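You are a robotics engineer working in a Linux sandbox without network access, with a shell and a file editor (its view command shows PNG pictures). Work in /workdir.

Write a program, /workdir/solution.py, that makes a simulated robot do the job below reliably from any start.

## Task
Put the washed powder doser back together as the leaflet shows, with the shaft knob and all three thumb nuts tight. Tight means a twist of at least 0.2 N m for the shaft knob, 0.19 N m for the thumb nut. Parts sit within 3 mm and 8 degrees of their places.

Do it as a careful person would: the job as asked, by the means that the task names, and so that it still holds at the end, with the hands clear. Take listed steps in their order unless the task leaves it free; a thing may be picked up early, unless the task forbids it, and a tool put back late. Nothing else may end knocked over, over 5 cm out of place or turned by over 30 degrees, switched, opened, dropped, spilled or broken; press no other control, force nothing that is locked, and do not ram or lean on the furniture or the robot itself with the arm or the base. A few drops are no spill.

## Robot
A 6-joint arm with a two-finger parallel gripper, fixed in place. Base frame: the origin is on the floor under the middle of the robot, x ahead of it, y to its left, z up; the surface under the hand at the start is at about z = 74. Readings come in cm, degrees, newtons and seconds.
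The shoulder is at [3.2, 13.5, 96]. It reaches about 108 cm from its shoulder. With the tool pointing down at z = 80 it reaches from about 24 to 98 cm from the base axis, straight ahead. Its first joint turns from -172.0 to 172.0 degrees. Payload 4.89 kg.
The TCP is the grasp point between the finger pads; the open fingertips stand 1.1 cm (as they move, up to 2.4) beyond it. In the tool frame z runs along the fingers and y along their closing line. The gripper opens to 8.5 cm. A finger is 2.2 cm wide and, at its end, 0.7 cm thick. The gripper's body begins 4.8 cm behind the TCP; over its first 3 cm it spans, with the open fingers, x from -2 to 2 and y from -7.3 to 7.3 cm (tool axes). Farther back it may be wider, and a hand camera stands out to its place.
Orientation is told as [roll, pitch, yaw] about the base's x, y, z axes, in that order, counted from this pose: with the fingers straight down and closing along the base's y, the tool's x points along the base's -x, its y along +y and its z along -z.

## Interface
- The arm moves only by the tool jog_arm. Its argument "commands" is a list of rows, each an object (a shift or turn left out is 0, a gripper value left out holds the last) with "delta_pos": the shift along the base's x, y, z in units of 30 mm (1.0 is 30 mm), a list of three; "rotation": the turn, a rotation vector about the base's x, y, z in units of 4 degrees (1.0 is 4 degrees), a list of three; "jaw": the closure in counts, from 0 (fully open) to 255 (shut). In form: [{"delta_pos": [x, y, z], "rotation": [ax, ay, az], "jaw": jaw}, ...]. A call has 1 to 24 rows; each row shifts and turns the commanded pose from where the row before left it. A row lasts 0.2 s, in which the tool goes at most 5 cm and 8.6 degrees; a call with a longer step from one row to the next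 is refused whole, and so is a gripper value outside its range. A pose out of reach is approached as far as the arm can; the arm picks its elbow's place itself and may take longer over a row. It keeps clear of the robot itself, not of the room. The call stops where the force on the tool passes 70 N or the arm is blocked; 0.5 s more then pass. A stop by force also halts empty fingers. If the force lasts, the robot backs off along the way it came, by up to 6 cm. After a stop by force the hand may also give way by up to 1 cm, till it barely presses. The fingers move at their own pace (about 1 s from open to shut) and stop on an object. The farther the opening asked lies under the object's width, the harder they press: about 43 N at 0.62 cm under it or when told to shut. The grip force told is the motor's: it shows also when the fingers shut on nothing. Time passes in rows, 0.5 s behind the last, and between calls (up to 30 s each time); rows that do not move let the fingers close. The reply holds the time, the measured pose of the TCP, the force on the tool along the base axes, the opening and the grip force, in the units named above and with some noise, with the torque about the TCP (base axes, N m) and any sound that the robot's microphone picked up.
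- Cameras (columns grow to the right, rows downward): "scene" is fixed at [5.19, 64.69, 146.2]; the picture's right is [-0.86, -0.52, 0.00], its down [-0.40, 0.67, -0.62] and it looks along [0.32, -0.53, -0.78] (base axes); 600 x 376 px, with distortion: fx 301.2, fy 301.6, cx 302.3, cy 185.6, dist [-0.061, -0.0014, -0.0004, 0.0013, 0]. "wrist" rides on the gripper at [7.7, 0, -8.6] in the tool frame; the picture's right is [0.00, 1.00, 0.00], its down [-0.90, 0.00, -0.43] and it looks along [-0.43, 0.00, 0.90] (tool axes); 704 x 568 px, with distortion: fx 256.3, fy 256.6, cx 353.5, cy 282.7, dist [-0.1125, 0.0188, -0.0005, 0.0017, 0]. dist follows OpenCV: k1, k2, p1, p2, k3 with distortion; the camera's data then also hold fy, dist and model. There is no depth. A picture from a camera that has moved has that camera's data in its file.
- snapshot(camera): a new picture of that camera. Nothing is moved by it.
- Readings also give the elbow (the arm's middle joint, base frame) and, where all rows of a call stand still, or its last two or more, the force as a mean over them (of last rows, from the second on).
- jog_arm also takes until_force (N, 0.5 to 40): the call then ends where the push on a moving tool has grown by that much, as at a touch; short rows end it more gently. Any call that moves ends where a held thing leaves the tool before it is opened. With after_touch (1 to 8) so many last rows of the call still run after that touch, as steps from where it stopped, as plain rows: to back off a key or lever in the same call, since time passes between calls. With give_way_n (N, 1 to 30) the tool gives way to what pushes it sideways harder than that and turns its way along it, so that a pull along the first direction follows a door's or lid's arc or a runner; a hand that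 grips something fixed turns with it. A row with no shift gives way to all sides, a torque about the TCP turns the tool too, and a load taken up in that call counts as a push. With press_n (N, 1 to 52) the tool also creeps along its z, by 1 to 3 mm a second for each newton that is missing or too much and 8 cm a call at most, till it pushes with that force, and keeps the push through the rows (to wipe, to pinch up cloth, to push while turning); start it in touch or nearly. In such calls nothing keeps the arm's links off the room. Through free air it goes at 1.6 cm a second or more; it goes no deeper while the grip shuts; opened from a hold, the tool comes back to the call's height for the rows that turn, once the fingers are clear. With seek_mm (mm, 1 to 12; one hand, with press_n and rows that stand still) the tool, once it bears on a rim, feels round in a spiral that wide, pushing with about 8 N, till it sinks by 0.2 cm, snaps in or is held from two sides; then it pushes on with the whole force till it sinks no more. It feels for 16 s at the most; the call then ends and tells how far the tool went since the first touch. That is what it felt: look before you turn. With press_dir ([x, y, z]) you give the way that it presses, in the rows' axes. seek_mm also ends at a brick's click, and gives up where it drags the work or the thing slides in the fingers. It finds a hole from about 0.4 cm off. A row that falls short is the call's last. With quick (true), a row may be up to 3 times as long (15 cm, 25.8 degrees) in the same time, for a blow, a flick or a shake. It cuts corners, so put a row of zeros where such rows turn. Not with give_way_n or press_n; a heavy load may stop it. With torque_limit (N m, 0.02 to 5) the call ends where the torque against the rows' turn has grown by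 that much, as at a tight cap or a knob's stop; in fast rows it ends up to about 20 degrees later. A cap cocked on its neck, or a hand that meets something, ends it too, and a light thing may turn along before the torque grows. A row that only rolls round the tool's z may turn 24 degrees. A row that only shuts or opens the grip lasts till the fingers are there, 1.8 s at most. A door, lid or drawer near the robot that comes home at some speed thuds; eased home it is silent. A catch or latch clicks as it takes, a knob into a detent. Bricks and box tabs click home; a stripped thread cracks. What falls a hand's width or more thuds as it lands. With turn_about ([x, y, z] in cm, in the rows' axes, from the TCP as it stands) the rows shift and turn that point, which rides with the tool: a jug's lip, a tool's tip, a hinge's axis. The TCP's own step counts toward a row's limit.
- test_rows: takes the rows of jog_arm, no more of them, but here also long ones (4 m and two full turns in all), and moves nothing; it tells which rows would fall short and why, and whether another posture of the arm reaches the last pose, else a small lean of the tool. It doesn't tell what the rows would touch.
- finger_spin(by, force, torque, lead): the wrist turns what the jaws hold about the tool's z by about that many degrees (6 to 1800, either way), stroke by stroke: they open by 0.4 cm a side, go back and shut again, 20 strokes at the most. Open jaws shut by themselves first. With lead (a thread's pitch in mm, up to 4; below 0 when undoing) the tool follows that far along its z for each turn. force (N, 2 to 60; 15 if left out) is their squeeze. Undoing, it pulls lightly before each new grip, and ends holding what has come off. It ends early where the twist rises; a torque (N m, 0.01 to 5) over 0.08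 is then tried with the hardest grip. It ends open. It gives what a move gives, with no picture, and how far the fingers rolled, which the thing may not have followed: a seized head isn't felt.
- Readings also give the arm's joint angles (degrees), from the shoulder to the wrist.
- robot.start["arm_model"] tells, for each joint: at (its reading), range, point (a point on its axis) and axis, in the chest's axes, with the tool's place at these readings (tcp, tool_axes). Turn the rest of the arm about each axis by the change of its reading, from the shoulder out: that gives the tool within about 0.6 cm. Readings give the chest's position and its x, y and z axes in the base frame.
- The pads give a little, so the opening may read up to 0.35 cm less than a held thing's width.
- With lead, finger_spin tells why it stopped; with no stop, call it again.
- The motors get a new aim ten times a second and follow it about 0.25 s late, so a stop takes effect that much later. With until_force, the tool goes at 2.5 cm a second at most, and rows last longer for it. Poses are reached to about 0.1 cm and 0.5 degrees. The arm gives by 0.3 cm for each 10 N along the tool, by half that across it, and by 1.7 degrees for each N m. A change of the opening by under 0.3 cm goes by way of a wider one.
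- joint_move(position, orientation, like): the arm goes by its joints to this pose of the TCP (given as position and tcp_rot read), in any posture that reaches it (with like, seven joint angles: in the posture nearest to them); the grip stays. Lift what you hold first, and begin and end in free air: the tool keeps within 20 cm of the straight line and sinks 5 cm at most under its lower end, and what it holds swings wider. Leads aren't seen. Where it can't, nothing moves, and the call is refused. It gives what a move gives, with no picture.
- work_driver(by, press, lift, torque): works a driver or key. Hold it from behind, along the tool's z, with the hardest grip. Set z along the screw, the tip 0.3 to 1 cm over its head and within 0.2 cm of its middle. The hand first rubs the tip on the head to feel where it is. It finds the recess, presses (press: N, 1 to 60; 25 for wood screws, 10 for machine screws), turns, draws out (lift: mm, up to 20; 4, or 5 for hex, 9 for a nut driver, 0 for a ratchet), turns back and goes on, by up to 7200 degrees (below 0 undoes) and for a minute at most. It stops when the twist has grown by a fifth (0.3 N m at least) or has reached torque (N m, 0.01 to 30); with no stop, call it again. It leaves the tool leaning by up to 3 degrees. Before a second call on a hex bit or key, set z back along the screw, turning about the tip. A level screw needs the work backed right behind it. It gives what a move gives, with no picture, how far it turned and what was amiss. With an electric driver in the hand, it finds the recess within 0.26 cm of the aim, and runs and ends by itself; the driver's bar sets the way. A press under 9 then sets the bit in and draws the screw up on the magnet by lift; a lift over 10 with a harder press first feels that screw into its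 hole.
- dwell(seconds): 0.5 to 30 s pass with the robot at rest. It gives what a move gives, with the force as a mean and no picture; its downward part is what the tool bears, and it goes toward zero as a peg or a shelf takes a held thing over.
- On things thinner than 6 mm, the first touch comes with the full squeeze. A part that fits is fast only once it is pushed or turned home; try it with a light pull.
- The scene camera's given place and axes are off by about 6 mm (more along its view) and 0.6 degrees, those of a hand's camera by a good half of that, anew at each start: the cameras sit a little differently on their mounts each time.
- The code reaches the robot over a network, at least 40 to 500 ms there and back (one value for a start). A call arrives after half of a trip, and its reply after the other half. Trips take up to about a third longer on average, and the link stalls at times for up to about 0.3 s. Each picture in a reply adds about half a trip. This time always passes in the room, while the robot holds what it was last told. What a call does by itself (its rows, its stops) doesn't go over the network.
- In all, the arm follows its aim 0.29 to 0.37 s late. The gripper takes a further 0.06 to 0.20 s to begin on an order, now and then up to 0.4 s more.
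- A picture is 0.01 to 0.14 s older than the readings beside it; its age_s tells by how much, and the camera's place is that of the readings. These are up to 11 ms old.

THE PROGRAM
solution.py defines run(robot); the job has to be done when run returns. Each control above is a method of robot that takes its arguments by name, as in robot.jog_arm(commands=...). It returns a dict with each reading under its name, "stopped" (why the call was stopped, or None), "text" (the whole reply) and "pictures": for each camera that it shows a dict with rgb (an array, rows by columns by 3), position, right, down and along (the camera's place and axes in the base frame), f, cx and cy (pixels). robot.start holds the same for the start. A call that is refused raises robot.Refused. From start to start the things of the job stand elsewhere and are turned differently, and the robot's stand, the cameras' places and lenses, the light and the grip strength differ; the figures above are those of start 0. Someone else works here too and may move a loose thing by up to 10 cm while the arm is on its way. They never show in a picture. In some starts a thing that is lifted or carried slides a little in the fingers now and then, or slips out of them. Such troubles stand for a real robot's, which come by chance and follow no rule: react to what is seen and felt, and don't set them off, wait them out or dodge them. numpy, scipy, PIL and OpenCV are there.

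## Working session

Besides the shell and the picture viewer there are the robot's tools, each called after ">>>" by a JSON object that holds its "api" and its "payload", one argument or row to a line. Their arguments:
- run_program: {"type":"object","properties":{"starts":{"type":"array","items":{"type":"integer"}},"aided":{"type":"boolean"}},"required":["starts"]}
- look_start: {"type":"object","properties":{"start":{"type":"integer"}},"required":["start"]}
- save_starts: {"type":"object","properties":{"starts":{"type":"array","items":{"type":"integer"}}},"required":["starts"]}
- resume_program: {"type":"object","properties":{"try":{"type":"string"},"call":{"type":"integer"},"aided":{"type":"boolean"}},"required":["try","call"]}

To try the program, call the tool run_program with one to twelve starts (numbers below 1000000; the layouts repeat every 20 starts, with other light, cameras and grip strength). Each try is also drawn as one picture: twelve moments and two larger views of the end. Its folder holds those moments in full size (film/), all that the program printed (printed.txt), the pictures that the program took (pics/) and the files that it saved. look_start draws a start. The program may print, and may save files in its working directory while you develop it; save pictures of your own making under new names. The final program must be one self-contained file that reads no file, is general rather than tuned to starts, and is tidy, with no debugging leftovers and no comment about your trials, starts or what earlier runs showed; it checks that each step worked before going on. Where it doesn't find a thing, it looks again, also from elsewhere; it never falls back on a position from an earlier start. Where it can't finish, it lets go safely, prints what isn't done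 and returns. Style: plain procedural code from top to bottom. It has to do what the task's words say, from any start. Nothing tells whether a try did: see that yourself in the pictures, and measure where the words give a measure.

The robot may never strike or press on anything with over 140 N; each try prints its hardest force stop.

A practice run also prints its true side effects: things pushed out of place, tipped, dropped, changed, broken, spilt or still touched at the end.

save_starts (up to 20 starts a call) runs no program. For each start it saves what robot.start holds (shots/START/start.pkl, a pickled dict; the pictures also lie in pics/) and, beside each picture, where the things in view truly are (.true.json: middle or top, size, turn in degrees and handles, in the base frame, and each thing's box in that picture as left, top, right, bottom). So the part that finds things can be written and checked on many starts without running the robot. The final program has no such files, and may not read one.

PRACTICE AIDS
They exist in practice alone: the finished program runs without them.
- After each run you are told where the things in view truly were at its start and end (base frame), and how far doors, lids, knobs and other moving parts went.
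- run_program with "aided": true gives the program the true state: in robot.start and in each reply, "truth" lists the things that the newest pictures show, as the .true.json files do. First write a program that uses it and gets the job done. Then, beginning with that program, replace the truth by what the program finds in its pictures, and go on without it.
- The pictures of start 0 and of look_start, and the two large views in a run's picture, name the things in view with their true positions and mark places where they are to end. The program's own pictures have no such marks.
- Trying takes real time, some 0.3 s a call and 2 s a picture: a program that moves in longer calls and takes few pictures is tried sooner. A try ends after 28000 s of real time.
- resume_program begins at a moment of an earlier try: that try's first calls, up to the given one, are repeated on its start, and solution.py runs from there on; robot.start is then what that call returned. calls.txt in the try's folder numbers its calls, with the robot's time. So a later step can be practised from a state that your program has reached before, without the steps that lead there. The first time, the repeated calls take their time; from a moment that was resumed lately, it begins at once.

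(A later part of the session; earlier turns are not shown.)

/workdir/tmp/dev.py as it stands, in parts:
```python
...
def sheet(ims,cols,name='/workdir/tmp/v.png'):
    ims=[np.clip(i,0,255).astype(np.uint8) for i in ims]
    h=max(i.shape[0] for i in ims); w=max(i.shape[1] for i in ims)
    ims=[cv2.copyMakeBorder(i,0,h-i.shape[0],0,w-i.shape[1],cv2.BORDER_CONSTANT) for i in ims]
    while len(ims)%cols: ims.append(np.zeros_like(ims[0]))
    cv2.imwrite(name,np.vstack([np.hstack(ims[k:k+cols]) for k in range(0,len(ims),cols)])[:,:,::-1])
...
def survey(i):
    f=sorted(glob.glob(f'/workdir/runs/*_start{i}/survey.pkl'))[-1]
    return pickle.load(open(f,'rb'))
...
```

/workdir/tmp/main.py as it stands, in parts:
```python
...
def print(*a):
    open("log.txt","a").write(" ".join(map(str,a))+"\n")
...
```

```bash
cd /workdir && ls . src tmp runs && cat build.sh && cat src/a_core.py src/b_pic.py
```

```text
.:
__pycache__
build.sh
pics
runs
shots
solution.py
src
start0
tmp

runs:
002_start1
003_start0
004_start4
005_start4
006_start18
007_start0
007_start1
007_start12
007_start13
007_start15
007_start2
007_start7
007_start8
007_start9

src:
a_core.py
b_pic.py
c_fit.py
e_move.py

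tmp:
a.py
bases.pkl
cal.pkl
cat.py
dev.py
geo.py
he4.npy
lib0.py
m2.py
main.py
meas.py
mont.py
sc0.png
sc1.png
tr.py
v.png
v2.png
wr0.png
wr1.png
#!/bin/sh
cd /workdir; cat src/[a-y]_*.py ${1:-src/z_run.py} > solution.py; python3 -m py_compile solution.py
"""Assembles the powder doser in the order of its leaflet.

Lengths are in cm, angles in degrees, forces in N. A pose is a pair (place, rotation matrix).
The doser's frame has its origin on the table under the shaft, x away from the label, y to the left.
"""
from types import SimpleNamespace

import cv2
import numpy as np
from scipy.spatial.transform import Rotation

TABLE = 74.0
UP = np.array([0.0, 0.0, 1.0])
FINGERS_DOWN = np.diag([-1.0, 1.0, -1.0])
CAMERA_IN_TOOL = np.array([7.68, 0.0, -8.58])
CAMERA_SLANT = 25.5
FULL_OPENING = 8.53

S = SimpleNamespace()


# ---------------------------------------------------------------- geometry

def turn(vector):
    return Rotation.from_rotvec(np.radians(vector)).as_matrix()


def turn_vector(R):
    return np.degrees(Rotation.from_matrix(R).as_rotvec())


def about_z(angle):
    return turn([0, 0, angle])


def heading(vector):
    return np.degrees(np.arctan2(vector[1], vector[0]))


def wrap(angle, period=360):
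    return (angle + period / 2) % period - period / 2


def unit(vectors):
    return vectors / np.maximum(np.linalg.norm(vectors, axis=-1, keepdims=True), 1e-9)


def apart(a, b):
    return float(np.hypot(a[0] - b[0], a[1] - b[1]))


def tilt_of(R):
    return np.degrees(np.arccos(np.clip(R[2, 2], -1, 1)))


def compose(a, b):
    return a[0] + a[1] @ b[0], a[1] @ b[1]


def invert(a):
    return -a[1].T @ a[0], a[1].T


def place(pose, points):
    return pose[0] + np.asarray(points, float) @ pose[1].T


def level_pose(x, y, z, yaw=0.0):
    return np.array([x, y, z], float), about_z(yaw)


def tool_axes(yaw, lean=0.0):
    """The tool with its camera behind it as seen along yaw, the fingers leaning ahead by lean."""
    return about_z(yaw) @ turn([0, -lean, 0]) @ FINGERS_DOWN


def tip_depth(width):
    """How far the fingertips stand beyond the TCP at this opening."""
    return 2.4 + 5.715 * (np.sqrt(1 - (width / 11.43 - 0.105) ** 2) - 0.9945)


def box_corners(x, y, z):
    return np.array([[a, b, c] for a in x for b in y for c in z], float)


# ---------------------------------------------------------------- pictures

def make_view(picture, width=None):
    """A picture with what is needed to measure in it; width is the opening, for the wrist camera."""
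    view = SimpleNamespace(
        image=picture["rgb"].astype(np.float32), width=width, on_wrist=width is not None,
        origin=np.array(picture["position"], float),
        axes=Rotation.from_matrix(np.c_[picture["right"], picture["down"], picture["along"]]).as_matrix(),
        focal=np.array([picture["f"], picture.get("fy", picture["f"])]),
        centre=np.array([picture["cx"], picture["cy"]]),
        dist=np.array(picture.get("dist", [0] * 5), float))
    if view.on_wrist:
        R = view.axes @ (turn([0, -CAMERA_SLANT, 0]) @ about_z(90)).T
        view.tool = view.origin - R @ CAMERA_IN_TOOL, R
    view.free = free_of_gripper(view)
    view.colour = balanced(view)
    return view


def camera_pose(view, mount=None):
    if not view.on_wrist:
        return view.origin, view.axes
    mount = S.mount if mount is None else mount
    return view.origin + view.axes @ mount[:3], view.axes @ turn(mount[3:])


def project(view, points, mount=None):
    """Pixels of points; those that the lens can't see come out far off the picture."""
    origin, axes = camera_pose(view, mount)
    q = (points - origin) @ axes
    depth = np.maximum(q[..., 2], 1e-3)
    x, y = q[..., 0] / depth, q[..., 1] / depth
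    k1, k2, p1, p2, k3 = view.dist
    r2 = np.minimum(x * x + y * y, 5.0)
    gain = 1 + r2 * (k1 + r2 * (k2 + r2 * k3))
    u = x * gain + 2 * p1 * x * y + p2 * (r2 + 2 * x * x)
    v = y * gain + 2 * p2 * x * y + p1 * (r2 + 2 * y * y)
    return np.clip(np.stack([u, v], -1) * view.focal + view.centre, -5000, 5000)


def on_plane(view, pixels, z):
    """Where the rays through these pixels meet the level z."""
    K = np.array([[view.focal[0], 0, view.centre[0]], [0, view.focal[1], view.centre[1]], [0, 0, 1]])
    flat = cv2.undistortPointsIter(np.array(pixels, float).reshape(-1, 1, 2), K, view.dist, None, None,
                                   (cv2.TERM_CRITERIA_COUNT, 25, 0)).reshape(-1, 2)
    origin, axes = camera_pose(view)
    rays = np.c_[flat, np.ones(len(flat))] @ axes.T
    return origin + rays * ((z - origin[2]) / np.minimum(rays[:, 2:], -1e-3))


def sample(image, pixels, how=cv2.INTER_LINEAR):
    grid = pixels.reshape(-1, 1, 2) if pixels.ndim == 2 else pixels
    values = cv2.remap(image, grid.astype(np.float32), None, how)
    return values.reshape(pixels.shape[:-1] + image.shape[2:])


def free_of_gripper(view):
    """1 where the picture shows the room, 0 where it shows the gripper."""
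    free = np.ones(view.image.shape[:2], np.uint8)
    if view.on_wrist:
        half, tip = view.width / 2, tip_depth(view.width)
        pad = box_corners((-1.1, 1.1), (half - 0.05, half + 0.8), (tip - 4, tip))
        back = box_corners((-1.35, 1.35), (half + 0.4, half + 1.5), (tip - 4, tip - 1.3))
        link = np.r_[box_corners((-2, 2), (half, half + 3.1), (tip - 5.6, tip - 3.7)),
                     box_corners((-2, 2), (0.6, 7.0), (-8.0, -7.0))]
        palm = box_corners((-3.1, 3.1), (0, 4), (-8.0, -6.2))
        for corners in (pad, back, link, palm):
            for side in (1, -1):
                pixels = project(view, place(view.tool, corners * [1, side, 1]))
                cv2.fillConvexPoly(free, cv2.convexHull(pixels.astype(np.int32)), 0)
        free[480:] = 0
    free[[0, -1]] = free[:, [0, -1]] = 0
    margin = 7 if S.calibrated or not view.on_wrist else 27
    return cv2.erode(free, np.ones((margin, margin), np.uint8)).astype(np.float32)


def greenness(colour):
    return (colour[..., 1] - (colour[..., 0] + colour[..., 2]) / 2) / (colour.sum(-1) + 30)


def balanced(view):
    """The picture scaled so that the green table has its usual colour."""
    smooth = cv2.GaussianBlur(view.image, (0, 0), 0.7)
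    some = smooth[::4, ::4][view.free[::4, ::4] > 0]
    green = greenness(some)
    table = some[(green > 0.035) & (green < 0.16) & (some[:, 1] > 35)]
    if len(table) < 200:
        return smooth
    return smooth * (np.array([92, 120, 96]) / np.median(table, 0)).astype(np.float32)


def plan_grid(middle, half, step):
    """The x, y of a square of cells around middle, as an array of rows by columns by 2."""
    line = np.arange(-half, half + step / 2, step)
    return np.stack(np.meshgrid(middle[0] + line, middle[1] + line), -1)


def plan_view(view, grid, z):
    """The picture laid onto the level z: its colours, and where it shows that level."""
    pixels = project(view, np.dstack([grid, np.full(grid.shape[:2], z)]))
    return sample(view.colour, pixels), sample(view.free, pixels) > 0.99


def ramp(values, low, high):
    return np.clip((values - low) / (high - low), 0, 1).astype(np.float32)


def spread(image, kernel):
    return cv2.filter2D(image.astype(np.float32), -1, kernel.astype(np.float32), borderType=cv2.BORDER_CONSTANT)


def mean_under(values, seen, kernel):
    """The mean of the seen values under a stencil, and the share of the stencil that was seen."""
    share = spread(seen, kernel / kernel.sum())
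    return spread(values * seen, kernel / kernel.sum()) / np.maximum(share, 0.05), share


def table_colour(colour):
    green = greenness(colour)
    return ramp(green, 0.025, 0.05) * ramp(green, 0.2, 0.15) * ramp(colour[..., 1], 20, 40)


def pale_colour(colour):
    return ramp(greenness(colour), 0.05, 0.025) * ramp(colour.min(-1), 70, 100)


def spot_doser(view, middle, half):
    """The best match for the doser's pale plate on the green table: its score and rough pose."""
    step = 0.5
    grid = plan_grid(middle, half, step)
    colour, seen = plan_view(view, grid, TABLE + 4)
    pale, table, light = pale_colour(colour), table_colour(colour), np.log(colour.sum(-1) + 30)
    stencil = plan_grid((0, 0), 19, step)
    radius = np.linalg.norm(stencil, axis=-1)
    inner, _ = mean_under(light, seen, (radius > 5) & (radius < 7))
    outer, _ = mean_under(light, seen, (radius > 7.6) & (radius < 8.5))
    best = 0, None
    for yaw in range(0, 180, 5):
        u, v = np.moveaxis(np.abs(stencil @ about_z(yaw)[:2, :2]), -1, 0)
        outside = np.maximum(u - 8.5, v - 12.5)
        plate, share = mean_under(pale, seen, outside < -0.3)
        border, _ = mean_under(table, seen, (outside > 0.3) & (outside < 2.5))
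        score = plate ** 2 * border * ramp(share, 0.3, 0.9) * (0.5 + 0.5 * ramp(inner - outer, 0, 0.15))
        cell = np.unravel_index(score.argmax(), score.shape)
        if score[cell] > best[0]:
            best = float(score[cell]), level_pose(*grid[cell], TABLE, yaw)
    return best
```

```bash
cd /workdir && cat src/c_fit.py src/e_move.py tmp/main.py tmp/dev.py
```

```text
# ---------------------------------------------------------------- shapes, and fitting them to pictures

# Colour mixes that are high on a thing and low beside it; ANY takes every change of colour.
ANY, LIGHT, DARK, PALE = (0, 0, 0), (0.6, 0.6, 0.6), (-0.6, -0.6, -0.6), (0.9, -0.2, 0.9)
BLUE, RED, YELLOW, GREEN = (-0.6, -0.5, 1.1), (1.1, -0.7, -0.3), (1.0, 0.1, -1.1), (-1.4, 1.2, -0.2)


def outline(points, normals, low, high, mix):
    """Rows of an upright wall's edge: its foot, its top, the way to the open side, the colour mix."""
    ones = np.ones((len(points), 1))
    return np.c_[points, low * ones, points, high * ones, normals, 0 * ones, ones * mix]


def circle(radius, low, high, mix, at=(0, 0), hole=False):
    angles = np.linspace(0, 2 * np.pi, int(16 + 11 * radius), endpoint=False)
    normals = np.c_[np.cos(angles), np.sin(angles)]
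    return outline(at + radius * normals, -normals if hole else normals, low, high, mix)


def polygon(corners, low, high, mix, hole=False, gap=0.5):
    sides = []
    for a, b in zip(np.array(corners, float), np.roll(corners, -1, 0)):
        count = max(2, int(np.linalg.norm(b - a) / gap))
        normal = unit(np.array([b[1] - a[1], a[0] - b[0]])) * (-1 if hole else 1)
        steps = (np.arange(count)[:, None] + 1) / (count + 1)
        sides.append(outline(a + steps * (b - a), np.tile(normal, (count, 1)), low, high, mix))
    return np.vstack(sides)


def rectangle(half_x, half_y):
    return [(half_x, -half_y), (half_x, half_y), (-half_x, half_y), (-half_x, -half_y)]


def six_round(radius, first=0):
    return [radius * about_z(first + 60 * k)[:2, 0] for k in range(6)]


def star(low, high):
    angles = np.linspace(0, 2 * np.pi, 48, endpoint=False)
    points = (1.5 + 0.12 * np.cos(6 * angles))[:, None] * np.c_[np.cos(angles), np.sin(angles)]
    along = unit(np.roll(points, -1, 0) - np.roll(points, 1, 0))
    return outline(points, np.c_[along[:, 1], -along[:, 0]], low, high, DARK)


def shape(*outlines, posts=()):
    """posts are round columns (x, y, radius, foot, top) whose sides show as lines."""
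    return SimpleNamespace(edges=np.vstack(outlines), posts=posts)


POCKETS = six_round(4.8)
WIPER_POST, BRIDGE_POSTS, HOPPER_SEAT = (-4.0, 10.0), ((4.8, 10.0), (4.8, -10.0)), (4.8, 0.0)
WIPER_HOLE = -3.05
BRIDGE_RIM = [(11.6, -1.4), (11.6, 1.4), (10.8, 2.2), (-10.8, 2.2),
              (-11.6, 1.4), (-11.6, -1.4), (-10.8, -2.2), (10.8, -2.2)]

SHAPES = {
    "doser": shape(polygon(rectangle(8.5, 12.5), 4.0, 4.0, PALE), circle(7.4, 4.5, 4.5, LIGHT)),
    "white disc": shape(circle(7.2, 0, 0.95, PALE), *[circle(1.645, 0.1, 0.9, PALE, at, True) for at in POCKETS]),
    "blue disc": shape(circle(7.2, 0, 0.8, BLUE), *[circle(1.645, 0.2, 0.7, BLUE, at, True) for at in POCKETS]),
    "ring": shape(circle(1.6, 0.1, 1.15, RED), circle(0.96, 0.1, 1.15, RED, hole=True)),
    "sleeve": shape(circle(1.58, 4.57, 4.57, LIGHT), circle(1.4, 4.6, 4.6, LIGHT, hole=True)),
    "knob": shape(star(1.0, 2.15)),
    "nut": shape(circle(1.22, 0.1, 1.55, YELLOW)),
    "wiper": shape(polygon(rectangle(4.35, 1.1), 0, 1.2, GREEN, gap=0.25)),
    "bridge": shape(polygon(BRIDGE_RIM, 1.0, 1.0, PALE), circle(1.67, 0.9, 0.9, PALE, hole=True),
                    *[circle(0.47, 0.9, 0.9, PALE, (x, 0), True) for x in (-10, 10)]),
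    "hopper": shape(circle(4.6, 11.3, 11.3, PALE), circle(4.4, 11.3, 11.3, LIGHT, hole=True)),
    "screen": shape(circle(4.2, 0.3, 0.3, PALE)),
    "lid": shape(circle(4.7, 0.55, 0.95, YELLOW)),
}


def visible_edges(view, form, pose, mount):
    """The points of the shape's silhouette in its own frame, with their pixels, normals and colour mixes."""
    eye = place(invert(pose), camera_pose(view, mount)[0])
    foot, top, normal, mix = np.split(form.edges, 4, axis=1)
    facing = ((eye - top) * normal).sum(1) * np.sign(eye[2] - top[:, 2]) > 0
    points, along = np.where(facing[:, None], foot, top), np.cross(UP, normal)
    for x, y, radius, low, high in form.posts:
        toward = eye[:2] - (x, y)
        for side in (1, -1):
            out = about_z(heading(toward) + side * np.degrees(np.arccos(min(1, radius / apart(eye, (x, y))))))[:, 0]
            line = np.array([(x, y, z) + radius * out for z in np.arange(low, high, 0.15)])
            points, normal = np.r_[points, line], np.r_[normal, 0 * line + out]
            along, mix = np.r_[along, 0 * line + UP], np.r_[mix, 0 * line]
    pixels = project(view, place(pose, points), mount)
    way = project(view, place(pose, points + 0.02 * along), mount) - pixels
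    across = unit(np.c_[way[:, 1], -way[:, 0]])
    opening = project(view, place(pose, points + 0.02 * normal), mount) - pixels
    across *= np.where((across * opening).sum(1, keepdims=True) < 0, -1, 1)
    seen = sample(view.free, pixels) > 0.99
    return points[seen], pixels[seen], across[seen], mix[seen]


def edge_offsets(view, pixels, across, mix, reach):
    """How far along each normal the best edge lies, in pixels, and how strong it is."""
    steps = np.arange(-reach - 1, reach + 1.01, 0.5)
    line = pixels[:, None] + steps[None, :, None] * across[:, None]
    side = 0.7 * np.c_[across[:, 1], -across[:, 0]][:, None]
    colour = (sample(view.image, line + side, cv2.INTER_CUBIC) + sample(view.image, line - side, cv2.INTER_CUBIC)) / 2
    drop = colour[:, :-2] - colour[:, 2:]
    strength = np.where(mix.any(1)[:, None], (drop * mix[:, None]).sum(2), np.linalg.norm(drop, axis=2))
    before, here, after = strength[:, :-2], strength[:, 1:-1], strength[:, 2:]
    peaks = np.where((here >= before) & (here > after), here, 0)
    best = np.arange(len(pixels)), (peaks * np.exp(-0.5 * (steps[2:-2] / reach) ** 2)).argmax(1)
    bend = np.minimum(before[best] - 2 * here[best] + after[best], -1e-6)
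    return steps[2:-2][best[1]] + np.clip(0.25 * (before[best] - after[best]) / bend, -0.3, 0.3), peaks[best]


def nudged(pose, change):
    return pose[0] + change[:3], turn(change[3:6]) @ pose[1]


ON_TABLE, FREE = (1, 1, 0, 0, 0, 10), (1, 1, 1, 10, 10, 10)


def fit(views, form, pose, slack=ON_TABLE, reaches=(5, 3, 2, 1.5), mount_slack=(0,) * 6):
    """Moves the pose (and the camera on its mount) till the shape's edges lie on those in the pictures.

    slack is how far each of the three shifts and three turns may be off. Returns the pose, the mount,
    the share of the edge points in view that found their edge, and their number.
    """
    sigma = np.r_[slack, mount_slack, 0.3].astype(float)
    state, loose = np.zeros(13), np.flatnonzero(sigma)

    def misses(x):
        now, mount = nudged(pose, x), S.mount + x[6:12]
        return np.concatenate([((project(view, place(now, points), mount) - goals) * across).sum(1) + x[12]
                               for view, points, goals, across in pairs])

    for reach in reaches:
        pairs, weights = [], []
        for view in views:
            points, pixels, across, mix = visible_edges(view, form, nudged(pose, state), S.mount + state[6:12])
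            if len(points):
                offsets, strength = edge_offsets(view, pixels, across, mix, reach)
                pairs.append((view, points, pixels + offsets[:, None] * across, across))
                weights.append(ramp(strength, 3, 12))
        if not pairs:
            return pose, S.mount, 0.0, 0
        weights = np.concatenate(weights)
        miss = misses(state)
        slopes = np.stack([(misses(state + 1e-3 * np.eye(13)[k]) - miss) / 1e-3 for k in loose], 1)
        change = np.zeros(len(loose))
        for scale in reach * np.array([1, 0.6, 0.4, 0.3, 0.25, 0.25]):
            trust = weights / (1 + ((miss + slopes @ change) / scale) ** 2) ** 2
            normal = slopes.T @ (slopes * trust[:, None]) + np.diag(sigma[loose] ** -2.0)
            change = -np.linalg.solve(normal, slopes.T @ (trust * miss) + state[loose] / sigma[loose] ** 2)
        state[loose] += change
    support = float(np.mean(weights * (np.abs(misses(state)) < 0.8)))
    return nudged(pose, state), S.mount + state[6:12], support, len(weights)


# ---------------------------------------------------------------- the arm

def note(reply):
    S.p = np.array(reply["position"], float)
    S.R = Rotation.from_euler("xyz", reply["tcp_rot"], degrees=True).as_matrix() @ FINGERS_DOWN
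    S.width, S.force, S.joints = reply["width"], np.array(reply["ft_force"], float), reply["joint angles"]
    S.reply = reply
    return reply["stopped"]


def jog(rows, **options):
    """Runs the rows; returns why they were stopped, or None."""
    for first in range(0, len(rows), 24):
        stopped = note(S.robot.jog_arm(commands=rows[first:first + 24], **options))
        if stopped:
            return stopped
    return None


def row(shift=(0, 0, 0), rotation=(0, 0, 0)):
    return {"delta_pos": [float(a) / 3 for a in shift], "rotation": [float(a) / 4 for a in rotation]}


def jaw_row(width):
    return {"jaw": int(np.clip(round((FULL_OPENING - width) * 30), 0, 255))}


def arm_heading(point):
    """The first joint's angle when the wrist stands over this point."""
    offset = point[:2] - S.pivot[:2]
    return heading(offset) - np.degrees(np.arcsin(13.3 / max(np.linalg.norm(offset), 14)))


def yaw_of(R):
    """The tool's yaw, its lean left aside."""
    M = R @ FINGERS_DOWN
    return np.degrees(np.arctan2(M[1, 0] - M[0, 1], M[0, 0] + M[1, 1]))


def twist(p, R):
    """How far the last joint is from its middle in this pose."""
    return wrap(yaw_of(R) - arm_heading(p - 24.2 * R[:, 2]))


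def stretch(p, R):
    """The distance from shoulder to wrist in this pose; the straight arm spans 81.7."""
    wrist = p - 24.2 * R[:, 2]
    across = about_z(arm_heading(wrist))[:, 1]
    link = unit(np.cross(R[:, 2], across))
    return float(np.linalg.norm(wrist - 10 * link - 13.3 * across - S.pivot))


def reachable(p, R, limit=81.0):
    return 19 < stretch(p, R) < limit and abs(twist(p, R)) < 166


def rows_between(start, end, step):
    """Rows from pose to pose: round the robot's column, and with the last joint inside its range."""
    (p0, R0), (p1, R1) = start, end
    a0, a1 = p0 - S.pivot, p1 - S.pivot
    swing = wrap(heading(a1) - heading(a0))
    yaw0, yaw1 = yaw_of(R0), yaw_of(R1)
    spin = wrap(yaw1 - yaw0)
    spin += 360 * round((twist(p1, R1) - twist(p0, R0) + swing - spin) / 360)
    lean0 = about_z(-yaw0) @ R0
    lean = turn_vector(about_z(-yaw1) @ R1 @ lean0.T)
    count = max(1, int(np.ceil(max(np.linalg.norm(p1 - p0) * (1 + abs(swing) / 500) / step,
                                   (abs(spin) + np.linalg.norm(lean)) / 8))))
    poses = []
    for t in np.linspace(0, 1, count + 1):
        p = p0 + t * (p1 - p0)
        if abs(swing) > 40:
            p = S.pivot + about_z(swing * t) @ (a0 + t * (about_z(-swing) @ a1 - a0))
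        poses.append((p, about_z(yaw0 + spin * t) @ turn(lean * t) @ lean0))
    return [row(b[0] - a[0], turn_vector(b[1] @ a[1].T)) for a, b in zip(poses, poses[1:])]


def move(*poses, step=4.0, rest=0, **options):
    """Goes through the poses, pausing at each corner; returns why it was stopped, or None."""
    rows, last = [], (S.p, S.R)
    for pose in poses:
        rows += ([row()] if rows else []) + rows_between(last, pose, step)
        last = pose
    return jog(rows + [row()] * rest, **options)


def look():
    return make_view(S.robot.snapshot(camera="wrist")["pictures"]["wrist"], S.width)


def camera_at(point, yaw, lean=0.0):
    """The tool pose that puts the camera at this point, drawn toward the robot if that is out of reach."""
    R = tool_axes(yaw, lean)
    p = np.array(point, float) - R @ CAMERA_IN_TOOL
    inward = unit((S.pivot - p) * [1, 1, 0])
    while stretch(p, R) > 80 and apart(p, S.pivot) > 40:
        p = p + inward
    return p, R


import pickle, time
def print(*a):
    open("log.txt","a").write(" ".join(map(str,a))+"\n")
def run(robot):
    S.robot=robot; S.mount=np.zeros(6); S.calibrated=False
    note(robot.start)
    S.pivot=np.array(robot.start['arm_model']['point'][0])+robot.start['chest position']
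    out=[]
    def shot(tag,pose):
        st=move(pose,rest=2)
        q=robot.snapshot(camera='wrist')
        print(tag,(S.p-pose[0]).round(2),turn_vector(S.R@pose[1].T).round(1),st,round(twist(*pose)),S.joints[6],round(stretch(*pose),1),S.joints[3])
        out.append(dict(tag=tag,r=S.reply,pic=q['pictures']['wrist'],truth=q.get('truth')))
        return make_view(q['pictures']['wrist'],S.width)
    views=[make_view(robot.start['pictures']['scene']),make_view(robot.start['pictures']['wrist'],S.width)]
    score,base=max((spot_doser(v,(55,-10),62) for v in views),key=lambda a:a[0])
    az=heading(base[0]-S.pivot)
    move((np.r_[S.p[:2],113],S.R))
    v=shot('over',camera_at(base[0]-about_z(az)@[12,0,-47],az))
    score,base=spot_doser(v,base[0],45)
    if base[1][:,0]@(base[0]-S.pivot)<0: base=base[0],base[1]@about_z(180)
    yaw=heading(base[1][:,0])
    print(score,base[0],yaw)
    for u,w in ((-20,-45),(2,-45),(2,-15),(-20,-15),(-20,15),(-20,42),(0,42),(0,15)):
        shot('survey',camera_at(place(base,[u,w,32]),yaw))
    for a,back,lean in ((-110,4,0),(-60,13,25),(0,4,0),(60,13,25),(110,4,0)):
        shot('cal',camera_at(place(base,about_z(a)@[-back,0,25]),yaw+a,lean))
    pickle.dump((base,out),open('survey.pkl','wb'))
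import sys, glob, pickle, json, types, time
import numpy as np, cv2
np.set_printoptions(suppress=True,precision=3,linewidth=200)
src=''.join(open(f).read() for f in sorted(glob.glob('/workdir/src/[a-y]_*.py')))
open('/workdir/tmp/cat.py','w').write(src)
exec(compile(src,'/workdir/tmp/cat.py','exec'))
S.mount=np.zeros(6); S.calibrated=False
def load(i): return pickle.load(open(f'/workdir/shots/{i}/start.pkl','rb'))
def truth(i):
    seen={}
    for c in ['scene','wrist']:
        for t in json.load(open(f'/workdir/shots/{i}/pics/000_{c}.true.json'))['things']: seen[(t['name'],tuple(t['centre']))]=t
    return list(seen.values())
def sheet(ims,cols,name='/workdir/tmp/v.png'):
    ims=[np.clip(i,0,255).astype(np.uint8) for i in ims]
    h=max(i.shape[0] for i in ims); w=max(i.shape[1] for i in ims)
    ims=[cv2.copyMakeBorder(i,0,h-i.shape[0],0,w-i.shape[1],cv2.BORDER_CONSTANT) for i in ims]
    while len(ims)%cols: ims.append(np.zeros_like(ims[0]))
    cv2.imwrite(name,np.vstack([np.hstack(ims[k:k+cols]) for k in range(0,len(ims),cols)])[:,:,::-1])
S.pivot=np.array([6.,0,96])
def survey(i):
    f=sorted(glob.glob(f'/workdir/runs/*_start{i}/survey.pkl'))[-1]
    return pickle.load(open(f,'rb'))
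def draw(v,items,s=1,crop=None):
    im=cv2.resize(np.clip(255*(v.image/255)**.8,0,255).astype(np.uint8),None,fx=s,fy=s,interpolation=cv2.INTER_CUBIC)
    for form,pose in items:
        for q in visible_edges(v,form,pose,S.mount)[1]: cv2.circle(im,tuple(((q+.5)*s*16-8).astype(int)),int(8*min(s,2)),(255,0,255),-1,cv2.LINE_AA,4)
    if crop is not None:
        x,y,h=crop; im=cv2.getRectSubPix(im,(int(2*h*s),int(2*h*s)),(float(x*s),float(y*s)))
    return im
```

```bash
cd /workdir && cat > tmp/t1.py <<'E'
exec(open('/workdir/tmp/dev.py').read())
base,out=survey(7)
print(base)
for t in out[0]['truth']: print(t)
ims=[]
for o in out[:9]:
    ims.append(o['pic']['rgb'])
sheet(ims,3)
E
python3 tmp/t1.py
```

```text
(array([ 52.5, -31.5,  74. ]), array([[ 0.707,  0.707,  0.   ],
       [-0.707,  0.707,  0.   ],
       [ 0.   ,  0.   ,  1.   ]]))
{'name': 'white dosing disc', 'centre': [58.8, -7.4, 75.3], 'size': [14.4, 14.4, 2.6], 'yaw': -145.0, 'tilt': 0, 'foot_top_z': [74.0, 76.6]}
{'name': 'blue dosing disc', 'centre': [18.4, -36.0, 75.1], 'size': [14.4, 14.4, 2.2], 'yaw': -144.0, 'tilt': 0, 'foot_top_z': [74.0, 76.2]}
{'name': 'dosing sleeve', 'centre': [62.3, -20.9, 76.3], 'size': [3.2, 3.2, 4.6], 'yaw': 139.0, 'tilt': 0, 'foot_top_z': [74.0, 78.6]}
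{'name': 'dosing sleeve', 'centre': [71.8, 17.3, 76.3], 'size': [3.2, 3.2, 4.6], 'yaw': 144.0, 'tilt': 0, 'foot_top_z': [74.0, 78.6]}
{'name': 'dosing sleeve', 'centre': [79.1, -3.8, 76.3], 'size': [3.2, 3.2, 4.6], 'yaw': -156.0, 'tilt': 0, 'foot_top_z': [74.0, 78.6]}
{'name': 'dosing sleeve', 'centre': [68.9, -16.4, 76.3], 'size': [3.2, 3.2, 4.6], 'yaw': 156.0, 'tilt': 0, 'foot_top_z': [74.0, 78.6]}
{'name': 'dosing sleeve', 'centre': [70.5, -25.1, 76.3], 'size': [3.2, 3.2, 4.6], 'yaw': 99.0, 'tilt': 0, 'foot_top_z': [74.0, 78.6]}
{'name': 'dosing sleeve', 'centre': [56.9, 7.9, 76.3], 'size': [3.2, 3.2, 4.6], 'yaw': 67.0, 'tilt': 0, 'foot_top_z': [74.0, 78.6]}
{'name': 'spacer ring', 'centre': [73.5, -0.2, 74.6], 'size': [3.2, 3.0, 1.2], 'yaw': 156.0, 'tilt': 0, 'foot_top_z': [74.0, 75.2]}
{'name': 'powder wiper', 'centre': [45.5, -49.5, 75.1], 'size': [8.7, 2.2, 2.4], 'yaw': 52.0, 'tilt': 13, 'foot_top_z': [72.9, 77.2]}
{'name': 'hopper bridge', 'centre': [43.6, -23.6, 74.5], 'size': [23.2, 4.4, 1.0], 'yaw': -141.0, 'tilt': 0, 'foot_top_z': [74.0, 75.0]}
{'name': 'steel hopper', 'centre': [38.4, -62.4, 79.6], 'size': [9.2, 9.2, 11.3], 'yaw': 131.0, 'tilt': 0, 'foot_top_z': [74.0, 85.3]}
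{'name': 'lump screen', 'centre': [13.1, -54.6, 75.5], 'size': [8.4, 8.4, 3.0], 'yaw': 116.0, 'tilt': 0, 'foot_top_z': [74.0, 77.0]}
{'name': 'hopper lid', 'centre': [25.9, -20.4, 75.5], 'size': [9.4, 9.4, 3.1], 'yaw': -159.0, 'tilt': 0, 'foot_top_z': [74.0, 77.1]}
{'name': 'shaft knob', 'centre': [83.8, 2.5, 75.1], 'size': [3.4, 3.2, 2.2], 'yaw': -97.0, 'tilt': 0, 'foot_top_z': [74.0, 76.2]}
{'name': 'thumb nut', 'centre': [43.9, -8.9, 74.8], 'size': [2.5, 2.4, 1.6], 'yaw': 45.0, 'tilt': 0, 'foot_top_z': [74.0, 75.6]}
```

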